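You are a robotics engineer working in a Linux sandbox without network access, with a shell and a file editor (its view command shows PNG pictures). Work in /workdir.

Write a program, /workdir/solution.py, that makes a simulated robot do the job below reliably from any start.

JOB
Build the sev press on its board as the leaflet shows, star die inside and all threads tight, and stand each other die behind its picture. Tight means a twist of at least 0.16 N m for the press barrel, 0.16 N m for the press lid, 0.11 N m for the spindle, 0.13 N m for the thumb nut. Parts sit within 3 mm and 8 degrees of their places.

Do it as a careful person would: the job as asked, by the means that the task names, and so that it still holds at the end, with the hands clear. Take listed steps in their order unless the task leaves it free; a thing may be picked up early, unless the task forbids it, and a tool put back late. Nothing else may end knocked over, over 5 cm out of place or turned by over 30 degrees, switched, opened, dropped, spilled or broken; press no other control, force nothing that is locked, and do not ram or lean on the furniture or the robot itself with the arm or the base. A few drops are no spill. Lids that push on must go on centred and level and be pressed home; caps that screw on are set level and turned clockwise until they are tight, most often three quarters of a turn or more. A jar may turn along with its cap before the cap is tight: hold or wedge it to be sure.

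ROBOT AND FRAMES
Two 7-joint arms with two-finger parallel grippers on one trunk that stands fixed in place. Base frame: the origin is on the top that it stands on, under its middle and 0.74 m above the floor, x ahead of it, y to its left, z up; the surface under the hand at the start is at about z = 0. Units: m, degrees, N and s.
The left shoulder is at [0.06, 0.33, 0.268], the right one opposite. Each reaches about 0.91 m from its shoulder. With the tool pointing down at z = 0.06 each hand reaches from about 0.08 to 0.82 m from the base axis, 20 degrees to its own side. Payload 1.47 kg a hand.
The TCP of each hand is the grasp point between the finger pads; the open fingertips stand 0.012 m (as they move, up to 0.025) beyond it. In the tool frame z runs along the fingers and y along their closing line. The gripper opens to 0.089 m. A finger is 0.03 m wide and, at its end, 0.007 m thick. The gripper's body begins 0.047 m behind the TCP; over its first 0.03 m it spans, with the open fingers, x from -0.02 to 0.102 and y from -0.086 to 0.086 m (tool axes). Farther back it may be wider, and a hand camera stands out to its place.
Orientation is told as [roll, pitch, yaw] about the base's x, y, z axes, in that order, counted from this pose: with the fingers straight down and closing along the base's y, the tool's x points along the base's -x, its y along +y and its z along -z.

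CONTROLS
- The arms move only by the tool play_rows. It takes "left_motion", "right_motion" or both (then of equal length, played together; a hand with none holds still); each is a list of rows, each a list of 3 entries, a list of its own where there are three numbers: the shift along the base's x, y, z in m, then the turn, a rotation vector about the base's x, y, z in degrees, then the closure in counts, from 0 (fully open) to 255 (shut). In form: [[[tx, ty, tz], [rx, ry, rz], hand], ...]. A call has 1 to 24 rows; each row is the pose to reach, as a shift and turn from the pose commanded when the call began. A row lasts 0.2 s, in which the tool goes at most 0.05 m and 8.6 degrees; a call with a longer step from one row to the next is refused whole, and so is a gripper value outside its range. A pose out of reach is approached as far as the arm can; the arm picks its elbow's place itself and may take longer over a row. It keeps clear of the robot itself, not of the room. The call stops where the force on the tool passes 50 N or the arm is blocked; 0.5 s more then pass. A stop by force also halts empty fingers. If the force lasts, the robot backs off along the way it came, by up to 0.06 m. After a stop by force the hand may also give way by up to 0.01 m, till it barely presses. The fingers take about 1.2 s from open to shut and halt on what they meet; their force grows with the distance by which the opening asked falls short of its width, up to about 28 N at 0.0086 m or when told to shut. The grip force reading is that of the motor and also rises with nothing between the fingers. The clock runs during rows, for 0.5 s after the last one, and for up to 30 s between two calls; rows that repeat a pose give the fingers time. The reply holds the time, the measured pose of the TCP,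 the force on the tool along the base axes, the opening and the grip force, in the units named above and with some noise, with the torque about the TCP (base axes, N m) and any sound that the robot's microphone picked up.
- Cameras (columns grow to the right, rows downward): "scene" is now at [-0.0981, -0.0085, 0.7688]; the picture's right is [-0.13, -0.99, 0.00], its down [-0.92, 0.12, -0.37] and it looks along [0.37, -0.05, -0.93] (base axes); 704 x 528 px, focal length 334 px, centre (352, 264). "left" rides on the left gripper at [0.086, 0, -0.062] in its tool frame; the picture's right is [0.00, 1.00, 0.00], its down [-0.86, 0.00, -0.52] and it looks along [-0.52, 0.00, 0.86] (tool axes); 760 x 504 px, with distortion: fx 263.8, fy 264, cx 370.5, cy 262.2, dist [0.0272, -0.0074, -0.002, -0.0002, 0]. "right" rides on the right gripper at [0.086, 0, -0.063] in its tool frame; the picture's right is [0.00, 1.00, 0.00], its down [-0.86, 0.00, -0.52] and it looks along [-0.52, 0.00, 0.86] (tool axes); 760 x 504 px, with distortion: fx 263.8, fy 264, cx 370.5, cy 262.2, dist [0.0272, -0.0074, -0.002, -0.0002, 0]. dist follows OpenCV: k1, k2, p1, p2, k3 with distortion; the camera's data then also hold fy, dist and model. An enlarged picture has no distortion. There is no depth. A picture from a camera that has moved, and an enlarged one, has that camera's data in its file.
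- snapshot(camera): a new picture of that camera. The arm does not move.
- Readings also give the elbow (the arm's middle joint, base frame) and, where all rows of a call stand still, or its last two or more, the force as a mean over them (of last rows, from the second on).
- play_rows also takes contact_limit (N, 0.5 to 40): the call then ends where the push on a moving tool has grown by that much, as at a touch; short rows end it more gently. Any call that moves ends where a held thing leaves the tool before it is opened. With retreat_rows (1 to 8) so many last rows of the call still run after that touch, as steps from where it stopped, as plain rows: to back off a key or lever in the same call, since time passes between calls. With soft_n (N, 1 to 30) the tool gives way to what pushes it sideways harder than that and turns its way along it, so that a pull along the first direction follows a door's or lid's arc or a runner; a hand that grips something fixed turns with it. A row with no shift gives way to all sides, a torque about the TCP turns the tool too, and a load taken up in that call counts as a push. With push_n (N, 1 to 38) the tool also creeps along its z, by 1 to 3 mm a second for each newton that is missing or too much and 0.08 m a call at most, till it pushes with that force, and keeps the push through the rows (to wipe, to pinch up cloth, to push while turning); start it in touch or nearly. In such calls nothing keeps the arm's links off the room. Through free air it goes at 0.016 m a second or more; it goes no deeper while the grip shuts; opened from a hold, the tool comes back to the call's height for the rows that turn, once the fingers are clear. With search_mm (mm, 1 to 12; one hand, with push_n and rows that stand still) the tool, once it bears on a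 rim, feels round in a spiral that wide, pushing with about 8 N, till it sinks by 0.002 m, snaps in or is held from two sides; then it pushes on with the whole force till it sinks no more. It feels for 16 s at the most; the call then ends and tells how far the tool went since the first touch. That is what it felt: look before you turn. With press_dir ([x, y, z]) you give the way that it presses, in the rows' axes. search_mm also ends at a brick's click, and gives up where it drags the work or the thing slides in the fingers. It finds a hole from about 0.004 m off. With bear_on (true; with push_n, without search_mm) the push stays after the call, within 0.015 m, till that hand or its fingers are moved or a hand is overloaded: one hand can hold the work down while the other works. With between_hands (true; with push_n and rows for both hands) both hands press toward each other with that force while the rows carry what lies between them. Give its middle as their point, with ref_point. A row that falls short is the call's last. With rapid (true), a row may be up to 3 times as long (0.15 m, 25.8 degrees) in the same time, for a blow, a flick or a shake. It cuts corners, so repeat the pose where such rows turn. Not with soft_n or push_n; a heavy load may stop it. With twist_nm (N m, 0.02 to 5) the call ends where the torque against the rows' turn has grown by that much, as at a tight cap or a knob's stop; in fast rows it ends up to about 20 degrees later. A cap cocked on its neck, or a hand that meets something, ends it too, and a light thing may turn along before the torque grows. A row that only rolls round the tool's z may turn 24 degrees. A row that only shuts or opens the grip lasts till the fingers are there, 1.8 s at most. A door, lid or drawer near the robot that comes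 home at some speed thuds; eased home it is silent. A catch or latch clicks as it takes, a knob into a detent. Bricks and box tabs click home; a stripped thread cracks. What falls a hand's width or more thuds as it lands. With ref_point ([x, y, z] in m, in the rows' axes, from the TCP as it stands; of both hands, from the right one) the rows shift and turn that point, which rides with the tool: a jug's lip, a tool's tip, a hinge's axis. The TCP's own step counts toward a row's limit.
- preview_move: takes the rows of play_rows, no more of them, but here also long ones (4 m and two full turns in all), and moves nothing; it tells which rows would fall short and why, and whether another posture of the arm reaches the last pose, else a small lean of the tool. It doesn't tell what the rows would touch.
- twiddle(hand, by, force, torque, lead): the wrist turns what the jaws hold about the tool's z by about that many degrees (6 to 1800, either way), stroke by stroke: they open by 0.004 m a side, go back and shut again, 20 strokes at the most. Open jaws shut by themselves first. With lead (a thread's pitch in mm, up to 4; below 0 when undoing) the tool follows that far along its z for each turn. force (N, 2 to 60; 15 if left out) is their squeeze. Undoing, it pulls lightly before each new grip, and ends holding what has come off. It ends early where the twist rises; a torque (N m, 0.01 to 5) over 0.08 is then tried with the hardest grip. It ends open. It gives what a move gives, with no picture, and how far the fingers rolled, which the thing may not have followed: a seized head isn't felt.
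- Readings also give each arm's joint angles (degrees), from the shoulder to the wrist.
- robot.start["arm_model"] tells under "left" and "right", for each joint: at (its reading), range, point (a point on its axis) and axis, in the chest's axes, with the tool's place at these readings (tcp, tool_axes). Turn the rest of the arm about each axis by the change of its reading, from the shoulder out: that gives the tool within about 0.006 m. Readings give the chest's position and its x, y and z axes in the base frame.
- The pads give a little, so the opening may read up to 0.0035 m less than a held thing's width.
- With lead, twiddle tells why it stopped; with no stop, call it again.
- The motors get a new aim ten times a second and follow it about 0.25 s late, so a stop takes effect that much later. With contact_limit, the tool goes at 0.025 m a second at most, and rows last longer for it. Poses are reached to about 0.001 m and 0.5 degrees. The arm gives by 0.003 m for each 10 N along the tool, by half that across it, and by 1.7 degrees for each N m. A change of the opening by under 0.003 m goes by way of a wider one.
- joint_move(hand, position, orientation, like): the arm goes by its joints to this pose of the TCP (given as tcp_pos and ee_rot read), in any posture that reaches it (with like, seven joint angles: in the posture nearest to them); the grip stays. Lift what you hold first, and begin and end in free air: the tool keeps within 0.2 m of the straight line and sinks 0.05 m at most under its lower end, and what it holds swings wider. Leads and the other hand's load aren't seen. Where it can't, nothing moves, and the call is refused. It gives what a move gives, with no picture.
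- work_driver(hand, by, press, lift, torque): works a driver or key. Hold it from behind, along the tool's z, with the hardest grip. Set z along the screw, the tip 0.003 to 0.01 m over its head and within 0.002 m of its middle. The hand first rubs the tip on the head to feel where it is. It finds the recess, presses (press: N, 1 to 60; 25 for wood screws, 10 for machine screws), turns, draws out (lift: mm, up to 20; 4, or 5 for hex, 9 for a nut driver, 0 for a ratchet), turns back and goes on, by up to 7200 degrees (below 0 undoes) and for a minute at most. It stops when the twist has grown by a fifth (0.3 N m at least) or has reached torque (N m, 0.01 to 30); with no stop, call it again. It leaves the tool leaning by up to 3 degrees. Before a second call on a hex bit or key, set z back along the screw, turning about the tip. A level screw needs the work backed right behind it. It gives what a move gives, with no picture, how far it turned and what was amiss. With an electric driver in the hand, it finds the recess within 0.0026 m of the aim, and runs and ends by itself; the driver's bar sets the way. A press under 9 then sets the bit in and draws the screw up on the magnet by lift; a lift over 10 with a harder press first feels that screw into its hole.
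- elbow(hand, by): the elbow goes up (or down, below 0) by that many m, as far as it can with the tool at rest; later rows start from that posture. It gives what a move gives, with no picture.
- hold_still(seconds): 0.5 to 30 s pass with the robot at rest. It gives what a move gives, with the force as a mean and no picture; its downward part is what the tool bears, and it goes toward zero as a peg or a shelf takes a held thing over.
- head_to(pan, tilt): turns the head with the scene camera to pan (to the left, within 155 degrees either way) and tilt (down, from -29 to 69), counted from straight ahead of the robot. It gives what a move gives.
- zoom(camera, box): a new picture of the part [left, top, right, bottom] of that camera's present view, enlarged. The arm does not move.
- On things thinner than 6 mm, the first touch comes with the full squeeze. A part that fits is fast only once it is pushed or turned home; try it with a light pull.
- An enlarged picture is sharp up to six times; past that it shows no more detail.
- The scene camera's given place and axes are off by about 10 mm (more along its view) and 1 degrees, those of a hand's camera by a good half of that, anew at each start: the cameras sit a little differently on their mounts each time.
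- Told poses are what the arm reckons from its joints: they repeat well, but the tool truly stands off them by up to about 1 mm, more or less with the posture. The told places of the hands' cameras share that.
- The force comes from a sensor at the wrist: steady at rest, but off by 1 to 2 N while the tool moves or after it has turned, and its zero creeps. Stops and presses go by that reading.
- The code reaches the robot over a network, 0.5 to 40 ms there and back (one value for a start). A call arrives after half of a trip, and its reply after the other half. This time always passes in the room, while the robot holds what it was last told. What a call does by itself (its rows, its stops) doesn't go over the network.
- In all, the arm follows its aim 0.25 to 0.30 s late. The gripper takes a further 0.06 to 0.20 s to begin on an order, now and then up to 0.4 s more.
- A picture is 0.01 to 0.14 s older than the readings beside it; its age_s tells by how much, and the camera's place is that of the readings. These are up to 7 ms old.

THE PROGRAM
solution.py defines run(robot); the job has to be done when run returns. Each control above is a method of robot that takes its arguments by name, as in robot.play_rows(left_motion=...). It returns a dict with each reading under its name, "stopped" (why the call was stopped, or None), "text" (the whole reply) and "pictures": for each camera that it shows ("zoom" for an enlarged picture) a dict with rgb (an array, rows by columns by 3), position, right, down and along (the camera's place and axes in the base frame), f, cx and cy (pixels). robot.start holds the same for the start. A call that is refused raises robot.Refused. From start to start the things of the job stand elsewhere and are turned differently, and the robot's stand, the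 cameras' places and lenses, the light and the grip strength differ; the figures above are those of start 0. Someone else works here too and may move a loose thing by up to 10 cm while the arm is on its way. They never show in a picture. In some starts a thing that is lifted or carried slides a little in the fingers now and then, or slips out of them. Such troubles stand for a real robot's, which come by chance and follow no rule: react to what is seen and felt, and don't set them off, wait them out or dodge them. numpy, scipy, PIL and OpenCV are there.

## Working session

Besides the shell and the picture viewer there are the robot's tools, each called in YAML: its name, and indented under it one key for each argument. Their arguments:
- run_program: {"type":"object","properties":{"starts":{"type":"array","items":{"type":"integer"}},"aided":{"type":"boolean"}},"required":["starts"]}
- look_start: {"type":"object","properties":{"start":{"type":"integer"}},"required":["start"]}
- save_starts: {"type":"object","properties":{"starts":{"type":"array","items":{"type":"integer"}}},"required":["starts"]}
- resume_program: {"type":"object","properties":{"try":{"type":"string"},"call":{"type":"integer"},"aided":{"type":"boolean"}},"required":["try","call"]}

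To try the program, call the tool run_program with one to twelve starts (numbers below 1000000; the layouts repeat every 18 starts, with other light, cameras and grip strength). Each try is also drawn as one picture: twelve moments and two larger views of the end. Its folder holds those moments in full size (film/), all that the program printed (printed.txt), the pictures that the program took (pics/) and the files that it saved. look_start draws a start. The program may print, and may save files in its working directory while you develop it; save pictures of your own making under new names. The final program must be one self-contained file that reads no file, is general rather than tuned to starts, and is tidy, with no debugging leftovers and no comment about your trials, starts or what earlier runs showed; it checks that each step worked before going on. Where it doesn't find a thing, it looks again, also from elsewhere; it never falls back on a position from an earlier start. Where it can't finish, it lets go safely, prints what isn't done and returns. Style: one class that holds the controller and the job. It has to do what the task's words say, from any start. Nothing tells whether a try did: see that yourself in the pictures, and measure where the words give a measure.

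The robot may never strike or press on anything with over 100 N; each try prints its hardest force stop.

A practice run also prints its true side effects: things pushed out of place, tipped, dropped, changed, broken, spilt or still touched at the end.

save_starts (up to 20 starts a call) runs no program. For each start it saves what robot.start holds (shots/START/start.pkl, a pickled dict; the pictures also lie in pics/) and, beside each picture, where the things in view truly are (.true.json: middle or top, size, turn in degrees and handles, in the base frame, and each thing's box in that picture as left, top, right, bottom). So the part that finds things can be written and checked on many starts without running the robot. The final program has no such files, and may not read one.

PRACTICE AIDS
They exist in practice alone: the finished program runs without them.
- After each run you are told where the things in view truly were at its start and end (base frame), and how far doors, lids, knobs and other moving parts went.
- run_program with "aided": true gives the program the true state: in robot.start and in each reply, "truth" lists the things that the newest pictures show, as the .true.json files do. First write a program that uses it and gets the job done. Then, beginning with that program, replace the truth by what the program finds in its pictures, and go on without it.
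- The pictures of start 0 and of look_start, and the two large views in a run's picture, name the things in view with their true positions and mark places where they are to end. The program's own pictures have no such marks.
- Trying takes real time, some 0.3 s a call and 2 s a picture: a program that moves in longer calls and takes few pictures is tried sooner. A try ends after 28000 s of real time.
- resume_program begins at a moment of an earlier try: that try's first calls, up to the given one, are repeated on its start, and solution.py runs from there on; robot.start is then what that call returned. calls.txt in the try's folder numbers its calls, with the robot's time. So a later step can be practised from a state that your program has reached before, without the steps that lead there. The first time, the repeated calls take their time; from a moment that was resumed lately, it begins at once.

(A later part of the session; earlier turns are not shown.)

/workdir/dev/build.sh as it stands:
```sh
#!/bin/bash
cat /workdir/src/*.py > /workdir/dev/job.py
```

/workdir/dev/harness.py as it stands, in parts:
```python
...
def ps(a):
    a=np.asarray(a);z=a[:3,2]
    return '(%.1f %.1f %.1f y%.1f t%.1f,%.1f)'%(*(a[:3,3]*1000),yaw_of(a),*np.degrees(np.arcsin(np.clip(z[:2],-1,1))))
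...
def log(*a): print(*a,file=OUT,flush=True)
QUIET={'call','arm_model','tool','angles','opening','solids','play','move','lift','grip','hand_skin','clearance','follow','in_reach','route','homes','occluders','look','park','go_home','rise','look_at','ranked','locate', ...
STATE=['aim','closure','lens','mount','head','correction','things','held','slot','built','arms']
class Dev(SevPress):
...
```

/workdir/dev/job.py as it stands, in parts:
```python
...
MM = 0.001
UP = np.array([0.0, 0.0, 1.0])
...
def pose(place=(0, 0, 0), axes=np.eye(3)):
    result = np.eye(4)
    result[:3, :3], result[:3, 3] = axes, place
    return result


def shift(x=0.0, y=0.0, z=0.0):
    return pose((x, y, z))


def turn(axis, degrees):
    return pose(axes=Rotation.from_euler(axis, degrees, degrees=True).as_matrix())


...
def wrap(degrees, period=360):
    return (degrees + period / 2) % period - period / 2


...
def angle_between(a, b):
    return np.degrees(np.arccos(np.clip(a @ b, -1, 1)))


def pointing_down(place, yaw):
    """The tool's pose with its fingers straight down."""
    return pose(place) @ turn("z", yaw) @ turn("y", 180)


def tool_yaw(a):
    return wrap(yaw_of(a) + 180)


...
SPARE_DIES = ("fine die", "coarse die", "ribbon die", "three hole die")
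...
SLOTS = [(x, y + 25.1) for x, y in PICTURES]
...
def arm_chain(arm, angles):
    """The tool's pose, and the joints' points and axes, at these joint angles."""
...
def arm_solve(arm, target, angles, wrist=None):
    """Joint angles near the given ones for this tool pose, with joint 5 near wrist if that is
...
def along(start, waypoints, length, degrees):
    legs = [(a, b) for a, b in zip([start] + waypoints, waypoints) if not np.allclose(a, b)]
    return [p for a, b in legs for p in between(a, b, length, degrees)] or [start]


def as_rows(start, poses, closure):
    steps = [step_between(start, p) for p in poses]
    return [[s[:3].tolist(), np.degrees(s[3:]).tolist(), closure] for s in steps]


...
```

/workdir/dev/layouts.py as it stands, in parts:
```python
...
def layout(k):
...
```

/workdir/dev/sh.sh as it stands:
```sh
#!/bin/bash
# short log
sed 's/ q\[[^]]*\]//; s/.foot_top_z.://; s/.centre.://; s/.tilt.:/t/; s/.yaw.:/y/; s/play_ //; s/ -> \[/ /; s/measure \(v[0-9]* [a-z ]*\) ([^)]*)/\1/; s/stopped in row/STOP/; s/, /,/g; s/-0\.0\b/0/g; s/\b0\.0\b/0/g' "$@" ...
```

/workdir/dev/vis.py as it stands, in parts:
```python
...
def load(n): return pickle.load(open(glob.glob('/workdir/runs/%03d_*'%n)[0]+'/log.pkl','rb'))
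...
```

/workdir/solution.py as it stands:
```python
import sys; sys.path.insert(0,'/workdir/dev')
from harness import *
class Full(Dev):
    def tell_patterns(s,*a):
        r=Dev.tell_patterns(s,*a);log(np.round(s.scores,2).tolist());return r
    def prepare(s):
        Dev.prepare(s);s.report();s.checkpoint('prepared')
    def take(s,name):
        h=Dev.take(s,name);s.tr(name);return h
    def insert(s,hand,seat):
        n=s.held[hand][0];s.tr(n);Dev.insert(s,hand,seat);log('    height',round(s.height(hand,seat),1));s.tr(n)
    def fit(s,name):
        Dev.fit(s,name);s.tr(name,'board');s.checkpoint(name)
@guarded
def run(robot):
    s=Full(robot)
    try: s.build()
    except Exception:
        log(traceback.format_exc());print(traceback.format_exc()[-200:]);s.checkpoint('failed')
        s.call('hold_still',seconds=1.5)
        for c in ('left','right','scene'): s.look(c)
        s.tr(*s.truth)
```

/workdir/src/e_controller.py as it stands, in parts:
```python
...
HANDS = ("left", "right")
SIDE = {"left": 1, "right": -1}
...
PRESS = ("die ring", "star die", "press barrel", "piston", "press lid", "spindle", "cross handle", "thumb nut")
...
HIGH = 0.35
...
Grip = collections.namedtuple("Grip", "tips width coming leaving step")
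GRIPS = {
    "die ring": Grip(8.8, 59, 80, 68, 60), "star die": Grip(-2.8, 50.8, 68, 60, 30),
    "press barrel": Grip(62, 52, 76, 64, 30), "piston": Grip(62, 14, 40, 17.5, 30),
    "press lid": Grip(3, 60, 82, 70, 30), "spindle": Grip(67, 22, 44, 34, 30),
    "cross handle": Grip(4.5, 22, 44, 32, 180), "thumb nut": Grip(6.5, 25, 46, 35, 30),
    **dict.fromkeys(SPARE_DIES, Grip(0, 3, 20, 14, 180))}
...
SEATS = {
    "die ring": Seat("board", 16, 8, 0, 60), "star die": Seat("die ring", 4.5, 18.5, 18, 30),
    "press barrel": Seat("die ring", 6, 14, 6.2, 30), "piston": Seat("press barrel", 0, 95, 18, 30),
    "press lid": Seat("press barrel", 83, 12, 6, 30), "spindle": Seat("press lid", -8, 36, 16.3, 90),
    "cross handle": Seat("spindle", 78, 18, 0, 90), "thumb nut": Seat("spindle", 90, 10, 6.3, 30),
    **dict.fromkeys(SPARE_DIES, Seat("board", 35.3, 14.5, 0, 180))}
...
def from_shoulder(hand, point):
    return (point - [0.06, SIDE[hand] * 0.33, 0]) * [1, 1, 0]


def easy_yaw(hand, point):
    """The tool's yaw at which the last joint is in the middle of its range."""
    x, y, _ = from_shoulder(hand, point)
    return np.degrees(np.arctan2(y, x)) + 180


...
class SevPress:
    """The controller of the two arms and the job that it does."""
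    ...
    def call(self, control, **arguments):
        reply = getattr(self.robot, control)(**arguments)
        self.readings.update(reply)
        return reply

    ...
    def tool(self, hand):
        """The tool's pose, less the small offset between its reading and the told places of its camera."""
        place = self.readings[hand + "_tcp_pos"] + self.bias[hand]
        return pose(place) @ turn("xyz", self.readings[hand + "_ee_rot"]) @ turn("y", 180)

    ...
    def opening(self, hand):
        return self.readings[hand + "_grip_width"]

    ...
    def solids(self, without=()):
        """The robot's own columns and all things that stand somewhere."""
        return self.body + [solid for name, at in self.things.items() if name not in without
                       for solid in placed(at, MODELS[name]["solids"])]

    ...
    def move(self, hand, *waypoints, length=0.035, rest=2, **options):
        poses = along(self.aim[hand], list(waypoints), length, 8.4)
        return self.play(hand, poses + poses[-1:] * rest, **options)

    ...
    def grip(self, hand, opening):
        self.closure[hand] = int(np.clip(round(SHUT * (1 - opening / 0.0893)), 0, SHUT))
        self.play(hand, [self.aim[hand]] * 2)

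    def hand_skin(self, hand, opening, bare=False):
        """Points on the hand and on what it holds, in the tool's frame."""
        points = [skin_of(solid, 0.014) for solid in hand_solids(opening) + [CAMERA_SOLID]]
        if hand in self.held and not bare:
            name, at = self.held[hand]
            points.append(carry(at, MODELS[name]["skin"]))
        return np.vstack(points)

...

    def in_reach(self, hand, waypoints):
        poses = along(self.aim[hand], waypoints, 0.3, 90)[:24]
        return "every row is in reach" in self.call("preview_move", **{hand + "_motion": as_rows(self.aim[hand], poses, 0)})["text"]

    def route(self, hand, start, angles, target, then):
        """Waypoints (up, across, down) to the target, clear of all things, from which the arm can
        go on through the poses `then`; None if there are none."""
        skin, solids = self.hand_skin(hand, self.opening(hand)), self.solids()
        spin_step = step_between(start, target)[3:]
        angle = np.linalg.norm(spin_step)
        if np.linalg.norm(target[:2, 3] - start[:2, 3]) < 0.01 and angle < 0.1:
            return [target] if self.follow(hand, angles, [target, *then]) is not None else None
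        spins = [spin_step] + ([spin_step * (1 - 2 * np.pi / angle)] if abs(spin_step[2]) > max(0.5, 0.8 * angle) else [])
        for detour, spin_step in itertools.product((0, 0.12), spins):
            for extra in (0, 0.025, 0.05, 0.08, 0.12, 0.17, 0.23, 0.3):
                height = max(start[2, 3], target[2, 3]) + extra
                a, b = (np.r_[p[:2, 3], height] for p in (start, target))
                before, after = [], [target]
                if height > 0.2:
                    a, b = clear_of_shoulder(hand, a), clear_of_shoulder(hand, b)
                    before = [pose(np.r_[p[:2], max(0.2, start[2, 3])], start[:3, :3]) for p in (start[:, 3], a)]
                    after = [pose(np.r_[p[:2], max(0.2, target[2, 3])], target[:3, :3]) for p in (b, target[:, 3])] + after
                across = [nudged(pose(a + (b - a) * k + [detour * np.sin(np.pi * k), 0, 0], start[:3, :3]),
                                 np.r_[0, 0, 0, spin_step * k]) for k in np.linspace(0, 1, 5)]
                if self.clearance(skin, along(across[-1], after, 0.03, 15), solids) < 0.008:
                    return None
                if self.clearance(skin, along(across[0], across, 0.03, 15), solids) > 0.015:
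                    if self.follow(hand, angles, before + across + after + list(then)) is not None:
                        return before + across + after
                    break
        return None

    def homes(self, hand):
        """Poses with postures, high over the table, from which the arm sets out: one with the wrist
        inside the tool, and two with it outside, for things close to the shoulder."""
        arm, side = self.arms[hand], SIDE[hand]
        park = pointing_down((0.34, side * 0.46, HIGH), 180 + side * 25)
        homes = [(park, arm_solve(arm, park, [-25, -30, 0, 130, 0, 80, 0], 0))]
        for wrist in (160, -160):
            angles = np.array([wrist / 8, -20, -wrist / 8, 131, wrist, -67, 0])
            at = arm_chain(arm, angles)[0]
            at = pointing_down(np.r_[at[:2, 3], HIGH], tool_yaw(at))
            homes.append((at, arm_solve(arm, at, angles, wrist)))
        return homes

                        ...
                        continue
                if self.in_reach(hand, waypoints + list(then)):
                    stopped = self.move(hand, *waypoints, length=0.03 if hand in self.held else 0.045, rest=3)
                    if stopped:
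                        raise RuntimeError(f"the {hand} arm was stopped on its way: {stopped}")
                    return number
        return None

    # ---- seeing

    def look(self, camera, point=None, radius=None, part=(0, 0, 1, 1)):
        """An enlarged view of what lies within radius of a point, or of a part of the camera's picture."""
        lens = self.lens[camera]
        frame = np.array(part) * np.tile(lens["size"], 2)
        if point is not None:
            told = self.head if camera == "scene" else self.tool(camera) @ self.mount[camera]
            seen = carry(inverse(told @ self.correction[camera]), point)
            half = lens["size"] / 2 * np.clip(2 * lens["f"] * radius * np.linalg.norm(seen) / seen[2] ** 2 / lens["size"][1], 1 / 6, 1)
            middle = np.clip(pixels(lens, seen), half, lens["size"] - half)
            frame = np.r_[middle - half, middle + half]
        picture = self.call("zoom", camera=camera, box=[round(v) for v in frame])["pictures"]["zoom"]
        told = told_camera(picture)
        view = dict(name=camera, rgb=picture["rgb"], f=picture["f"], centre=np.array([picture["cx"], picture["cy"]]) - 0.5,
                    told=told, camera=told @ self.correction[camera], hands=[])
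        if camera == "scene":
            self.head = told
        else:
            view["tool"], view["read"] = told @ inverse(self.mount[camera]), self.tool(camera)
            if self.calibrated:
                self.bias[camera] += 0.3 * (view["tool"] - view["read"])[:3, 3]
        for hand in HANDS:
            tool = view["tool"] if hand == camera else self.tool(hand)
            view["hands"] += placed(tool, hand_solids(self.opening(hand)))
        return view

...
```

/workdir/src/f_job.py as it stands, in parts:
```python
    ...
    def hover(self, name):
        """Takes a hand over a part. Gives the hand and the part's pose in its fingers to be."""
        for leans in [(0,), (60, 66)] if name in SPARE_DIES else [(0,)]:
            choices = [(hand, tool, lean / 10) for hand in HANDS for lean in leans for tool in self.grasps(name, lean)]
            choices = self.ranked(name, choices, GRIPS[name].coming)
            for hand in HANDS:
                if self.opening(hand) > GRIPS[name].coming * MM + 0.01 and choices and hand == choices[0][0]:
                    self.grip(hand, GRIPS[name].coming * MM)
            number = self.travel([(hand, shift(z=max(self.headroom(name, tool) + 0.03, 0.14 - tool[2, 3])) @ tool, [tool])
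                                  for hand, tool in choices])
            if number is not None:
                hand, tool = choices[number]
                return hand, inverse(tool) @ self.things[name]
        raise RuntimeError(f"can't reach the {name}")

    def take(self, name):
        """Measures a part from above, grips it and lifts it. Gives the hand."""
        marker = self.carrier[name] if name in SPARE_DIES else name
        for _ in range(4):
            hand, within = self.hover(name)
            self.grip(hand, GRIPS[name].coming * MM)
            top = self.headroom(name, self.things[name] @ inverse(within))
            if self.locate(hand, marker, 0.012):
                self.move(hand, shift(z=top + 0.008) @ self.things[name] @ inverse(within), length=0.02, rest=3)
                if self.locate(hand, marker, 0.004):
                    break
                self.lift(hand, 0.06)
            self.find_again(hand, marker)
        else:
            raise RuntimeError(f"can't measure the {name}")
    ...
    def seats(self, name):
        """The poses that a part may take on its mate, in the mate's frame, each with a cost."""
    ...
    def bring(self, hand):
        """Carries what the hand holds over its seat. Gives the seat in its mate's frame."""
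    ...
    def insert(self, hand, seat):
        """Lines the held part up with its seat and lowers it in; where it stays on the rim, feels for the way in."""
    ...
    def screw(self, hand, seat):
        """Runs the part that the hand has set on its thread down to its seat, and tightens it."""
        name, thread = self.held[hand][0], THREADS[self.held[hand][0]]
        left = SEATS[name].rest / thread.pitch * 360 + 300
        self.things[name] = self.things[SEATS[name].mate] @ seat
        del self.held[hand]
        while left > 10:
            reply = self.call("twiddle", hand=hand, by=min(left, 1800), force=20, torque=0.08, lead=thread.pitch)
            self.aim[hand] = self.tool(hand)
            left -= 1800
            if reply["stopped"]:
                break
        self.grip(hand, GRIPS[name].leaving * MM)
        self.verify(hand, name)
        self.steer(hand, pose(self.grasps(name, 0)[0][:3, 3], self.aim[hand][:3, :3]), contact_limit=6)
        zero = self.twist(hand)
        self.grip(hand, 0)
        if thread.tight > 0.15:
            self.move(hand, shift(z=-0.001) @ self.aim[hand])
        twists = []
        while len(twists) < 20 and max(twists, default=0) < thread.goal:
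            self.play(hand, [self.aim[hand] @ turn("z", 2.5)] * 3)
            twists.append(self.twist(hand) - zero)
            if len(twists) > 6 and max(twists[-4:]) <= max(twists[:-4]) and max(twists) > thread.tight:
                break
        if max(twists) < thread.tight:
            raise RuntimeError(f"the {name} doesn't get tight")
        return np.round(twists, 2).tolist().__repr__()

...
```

```bash
cd /workdir; grep -h 'twidd' runs/020_start5/out.txt | cut -c1-20,150-600; grep -h 'search_mm' runs/020_start*/out.txt | cut -c1-20,150-500; for k in 6 8; do W=200 dev/sh.sh runs/020_start$k/out.txt | grep 'height\|< verify\|< screw\|> fit' | cut -c1-190 | paste -s -d' ' | sed 's/> fit/\n/g; s/  */ /g'; done; grep -h 'check_hold \[' runs/020_start*/out.txt | awk '{print}' | tr -d '[]' | awk '{m=0;for(i=5;i<=10;i++){v=$i<0?-$i:$i;if(v>m)m=v}; if(m>0.9||$4<0.6)print}'
```

```text
  #231 t371.2 twidd  w65.6/0.0 q[-9, -10, 42, 147, 10, 41, 51] fingers rolled: 1050.0 strokes: 8 stopped: the twist at the wrist rose to the torque asked for
  #297 t524.0 twidd 74.0/0.1 q[-72, -43, 114, 101, 43, 66, -86] fingers rolled: 1051.0 strokes: 8 stopped: the twist at the wrist rose to the torque asked for
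  #334 t630.7 twidd w32.8/0.0 q[-20, -26, 48, 139, 22, 61, 176] fingers rolled: 1150.0 strokes: 7
  #151 t209.1 play_ 01 w3.2/25.6 q[-21, -16, 46, 161, 22, 32, 100] the right tool went since the first touch: [-0.0003, -0.0011, 0.0] stopped in row 3 (right hand): it sank and bears again, or is held from two sides; the commanded pose is now the measured one
  #114 t170.8 play_  w3.1/24.7 q[20, 27, 55, 126, -34, 44, 3] the left tool went since the first touch: [0.0004, -0.0005, -0.0139] stopped in row 3 (left hand): it sank and bears again, or is held from two sides; the commanded pose is now the measured one
 
 coarse die height 0.8 < verify [0.9394 [ 0. 0.4 3.1 -0. -0.2 0.1]] 
 three hole die height 0.8 < verify [0.9524 [-0.4 -0.4 0.5 -0. -0. -0.7]] 
 fine die height 0.4 < verify [0.9375 [ 0.4 0.9 1. -0. -0. 0. ]] 
 ribbon die height 0.6 < verify [0.9844 [ 0.6 0.7 0.3 0. 0.2 -0. ]] 
 die ring height 0 < verify [0.9048 [ 0.6 -0.4 -0.2 0. 0. -0.2]] 
 star die height 19.0 < verify [0.9524 [ 0.3 -0.2 0.4 -0. 0. -2.1]] 
 press barrel
 
 coarse die height 1.0 < verify [0.8732 [-0.1 -0.7 0.4 -0. 0.3 0.5]] 
 three hole die height 0.5 < verify [0.9677 [-0.7 0.6 0.1 -0. 0. 0.3]] 
 fine die height 0 < verify [0.8923 [-0.2 0.5 -1. 0.1 -0.5 0.3]] 
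 ribbon die height 0.3 < verify [0.9242 [-0.4 0.6 -0.9 0. -0.2 0.6]] 
 die ring
   < check_hold 0.8359 0.8828 -1.2 -0.   0.3  0.  -0.6  0. 
   < check_hold 0.7969 0.8516 -1.2 -0.1  0.6  0.1 -0.3  0. 
   < check_hold 0.875 0.9297 -1.  -0.1  0.5  0.  -0.3  0. 
```

```bash
cd /workdir; python3 - <<'EOF'
p='src/e_controller.py';s=open(p).read()
a=s.index('    def in_reach(');b=s.index('    def route(')
s=s[:a]+'''    def in_reach(self, hand, waypoints):
        rows = as_rows(self.aim[hand], along(self.aim[hand], waypoints, 0.3, 90)[:24], self.closure[hand])
        return "every row is in reach" in self.call("preview_move", **{hand + "_motion": rows})["text"]

'''+s[b:]
s=s.replace('''    def route(self, hand, start, angles, target, then):''','''    def route(self, hand, opening, start, angles, target, then):''')
s=s.replace('''skin, solids = self.hand_skin(hand, self.opening(hand)), self.solids()
        spin_step''','''skin, solids = self.hand_skin(hand, opening), self.solids()
        spin_step''')
a=s.index('    def homes(');b=s.index('    # ---- seeing')
s=s[:a]+'''    def parking(self, hand):
        """The pose and posture, high over the table and to the side, in which the arm waits."""
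        at = pointing_down((0.34, SIDE[hand] * 0.46, HIGH), 180 + SIDE[hand] * 25)
        return at, arm_solve(self.arms[hand], at, [-25, -30, 0, 130, 0, 80, 0], 0)

    def overhand(self, hand, point, way):
        """A pose and posture with the wrist outside the tool, from which the arm gets at a point close to its shoulder."""
        arm = self.arms[hand]
        angles = np.array([0, -20, -50 * way, 120, 150 * way, -75, 0])
        at = arm_chain(arm, angles)[0]
        at = pointing_down(np.r_[at[:2, 3], HIGH], tool_yaw(at))
        angles = arm_solve(arm, at, angles)
        angles[0] += wrap(easy_yaw(hand, point) - easy_yaw(hand, at[:3, 3])) * arm["axis"][0, 2]
        return arm_chain(arm, angles)[0], angles

    def rise(self, hand):
        """Takes the hand up over everything, clear of its shoulder and not too far from it."""
        start = self.aim[hand]
        low = shift(z=max(0, 0.2 - start[2, 3])) @ start
        out = from_shoulder(hand, start[:3, 3])
        reach = np.linalg.norm(out)
        for farthest in (0.9, 0.6, 0.5, 0.4):
            across = pose(out * (np.clip(reach, 0.25, farthest) / reach - 1))
            waypoints = [low, across @ low if reach < 0.25 else low, across @ shift(z=max(0, HIGH - start[2, 3])) @ start]
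            if np.allclose(start, waypoints[-1], atol=0.01):
                return
            if self.in_reach(hand, waypoints):
                break
        self.move(hand, *waypoints, length=0.045, rest=0)

    def go_home(self, hand, home):
        at, angles = home
        if np.abs(self.angles(hand) - angles).max() > 8:
            if max(self.angles(hand)[5], angles[5]) < 0:
                self.park(hand)
            self.rise(hand)
            self.call("joint_move", hand=hand, position=at[:3, 3].tolist(), like=angles.tolist(),
                      orientation=Rotation.from_matrix((at @ turn("y", 180))[:3, :3]).as_euler("xyz", degrees=True).tolist())
            self.aim[hand] = self.tool(hand)

    def park(self, hand):
        self.go_home(hand, self.parking(hand))

    def travel(self, options, opening=None):
        """Goes to the first of these (hand, target, poses to go on through) that can be reached: from where
        the arm is, else by way of another posture. Gives its number, or None."""
        for stage, (number, (hand, target, then)) in itertools.product(("here", "parked", 1, -1), list(enumerate(options))):
            if stage == "here":
                start, angles = self.aim[hand], self.angles(hand)
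            elif stage == "parked":
                start, angles = self.parking(hand)
            elif np.linalg.norm(from_shoulder(hand, target[:3, 3])) < 0.27:
                start, angles = self.overhand(hand, (then or [target])[-1][:3, 3] * [1, 1, 0], stage)
            else:
                continue
            waypoints = self.route(hand, opening or self.opening(hand), start, angles, target, then)
            if waypoints is None:
                continue
            self.park(HANDS[1 - HANDS.index(hand)])
            try:
                self.go_home(hand, (start, angles))
            except self.robot.Refused:
                continue
            if opening and abs(opening - self.opening(hand)) > 0.003:
                self.grip(hand, opening)
            if self.in_reach(hand, waypoints + list(then)):
                stopped = self.move(hand, *waypoints, length=0.03 if hand in self.held else 0.045, rest=3)
                if stopped:
                    raise RuntimeError(f"the {hand} arm was stopped on its way: {stopped}")
                return number
        return None

'''+s[b:]
s=s.replace('"die ring": Grip(8.8, 59, 80,','"die ring": Grip(8.8, 59, 74,').replace('Grip(62, 52, 76,','Grip(62, 52, 68,').replace('Grip(3, 60, 82,','Grip(3, 60, 74,').replace('Grip(-2.8, 50.8, 68,','Grip(-2.8, 50.8, 64,').replace('Grip(6.5, 25, 46,','Grip(6.5, 25, 40,')
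open(p,'w').write(s)
p='src/f_job.py';s=open(p).read()
s=s.replace('''            for hand in HANDS:
                if self.opening(hand) > GRIPS[name].coming * MM + 0.01 and choices and hand == choices[0][0]:
                    self.grip(hand, GRIPS[name].coming * MM)
''','')
s=s.replace("for hand, tool in choices])\n            if number is not None:\n                hand, tool","for hand, tool in choices], GRIPS[name].coming * MM)\n            if number is not None:\n                hand, tool")
s=s.replace('''            hand, within = self.hover(name)
            self.grip(hand, GRIPS[name].coming * MM)
''','''            hand, within = self.hover(name)
''')
s=s.replace('''        while left > 10:
            reply = self.call("twiddle", hand=hand, by=min(left, 1800), force=20, torque=0.08, lead=thread.pitch)
            self.aim[hand] = self.tool(hand)
            left -= 1800
''','''        while left > 10:
            reply = self.call("twiddle", hand=hand, by=min(left, 1800), force=20, torque=0.08, lead=thread.pitch)
            self.aim[hand] = self.tool(hand)
            left -= max(reply["fingers rolled"], 100)
''')
s=s.replace('turn("z", 2.5)] * 3','turn("z", 1.5)] * 3').replace("len(twists) < 20","len(twists) < 30").replace("len(twists) > 6 and max(twists[-4:]) <= max(twists[:-4])","len(twists) > 8 and max(twists[-6:]) <= max(twists[:-6])")
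open(p,'w').write(s)
EOF
dev/build.sh; sed -i "s/'travel'}/'travel','parking','overhand'}/" dev/harness.py
cat > dev/reach.py <<'EOF'
import sys; sys.path.insert(0,'/workdir/dev')
from harness import *
from layouts import layout
GROUPS={1:[0,1,2,4,7],2:[3,5,8,9],11:[6,10,11,12],12:[13,14,15,16,17]}
class T(Dev):
    def locate(s,*a): return True
    def grips(s,*a): return True
    def travel(s,options,opening=None):
        options=[(h,shift(z=max(0,0.15-t[2,3])+(0.07 if 0 else 0))@t,then) for h,t,then in options]
        return Dev.travel(s,options,opening)
@guarded
def run(robot):
    s=T(robot);me=int(os.getcwd().split('start')[-1])
    for k in GROUPS[me]:
        s.things=layout(k);s.slots=dict(zip(SPARE_DIES,SLOTS));s.built=[]
        s.things['leaflet']=shift(x=min(0,0.62-s.things['leaflet'][0,3]))@s.things['leaflet']
        for n in ['coarse die','three hole die','fine die','ribbon die']+list(PRESS):
            if n not in s.things: s.things[n]=shift(0.45,-0.5,0.02)
            r=min(np.linalg.norm(from_shoulder(h,s.things[n][:3,3])) for h in HANDS)
            s.origin=s.things[n]
            if r<0.19 or s.things[n][0,3]<0.13:
                n0,t0=s.robot.n,s.readings['clock'];res=''
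                try:
                    h,w=s.hover(n);res+=f'{h} lean{angle_between(-s.aim[h][:3,2],UP):.0f} q{np.round(s.angles(h)).astype(int).tolist()} calls {s.robot.n-n0}'
                    s.held[h]=n,w;s.things.pop(n);n0=s.robot.n
                    s.bring(h);res+=f' -> lean{angle_between(-s.aim[h][:3,2],UP):.0f} q{np.round(s.angles(h)).astype(int).tolist()} calls {s.robot.n-n0}'
                    s.held.clear();s.park(h)
                except Exception as e: res+=' FAIL '+str(e);s.held.clear()
                log('RESULT',k,n,'r%.0f'%(r*1000),res,'%.0fs'%(s.readings['clock']-t0))
            s.things[n]=s.things[SEATS[n].mate]@s.seats(n)[0][0];s.built.append(n)
EOF
cp dev/reach.py solution.py; python3 - <<'EOF'
import sys;sys.path.insert(0,'dev')
from layouts import *
class R:
    def __init__(s,k): s.start=pickle.load(open(f'/workdir/shots/{k}/start.pkl','rb'))
s=SevPress(R(0))
for h in HANDS:
    for w in (1,-1):
        at,q=s.overhand(h,np.array([0.12,0.198*SIDE[h],0]),w);print(h,ps(at),np.linalg.norm(from_shoulder(h,at[:3,3])),q.round())
EOF
```

```text
left (182.6 60.2 350.0 y78.0 t0.0,-0.0) 0.29632731293434317 [148. -20. -63. 104. 162. -85. -14.]
left (182.6 60.3 350.0 y150.9 t0.0,-0.0) 0.29621101598638155 [ -17.  -20.   63.  104. -162.  -85.   14.]
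right (182.6 -60.3 350.0 y-78.0 t0.0,0.0) 0.2962760063299361 [148. -20. -63. 104. 162. -85. -14.]
right (182.6 -60.2 350.0 y-150.9 t0.0,0.0) 0.2963596229855256 [ -17.  -20.   63.  104. -162.  -85.   14.]
```

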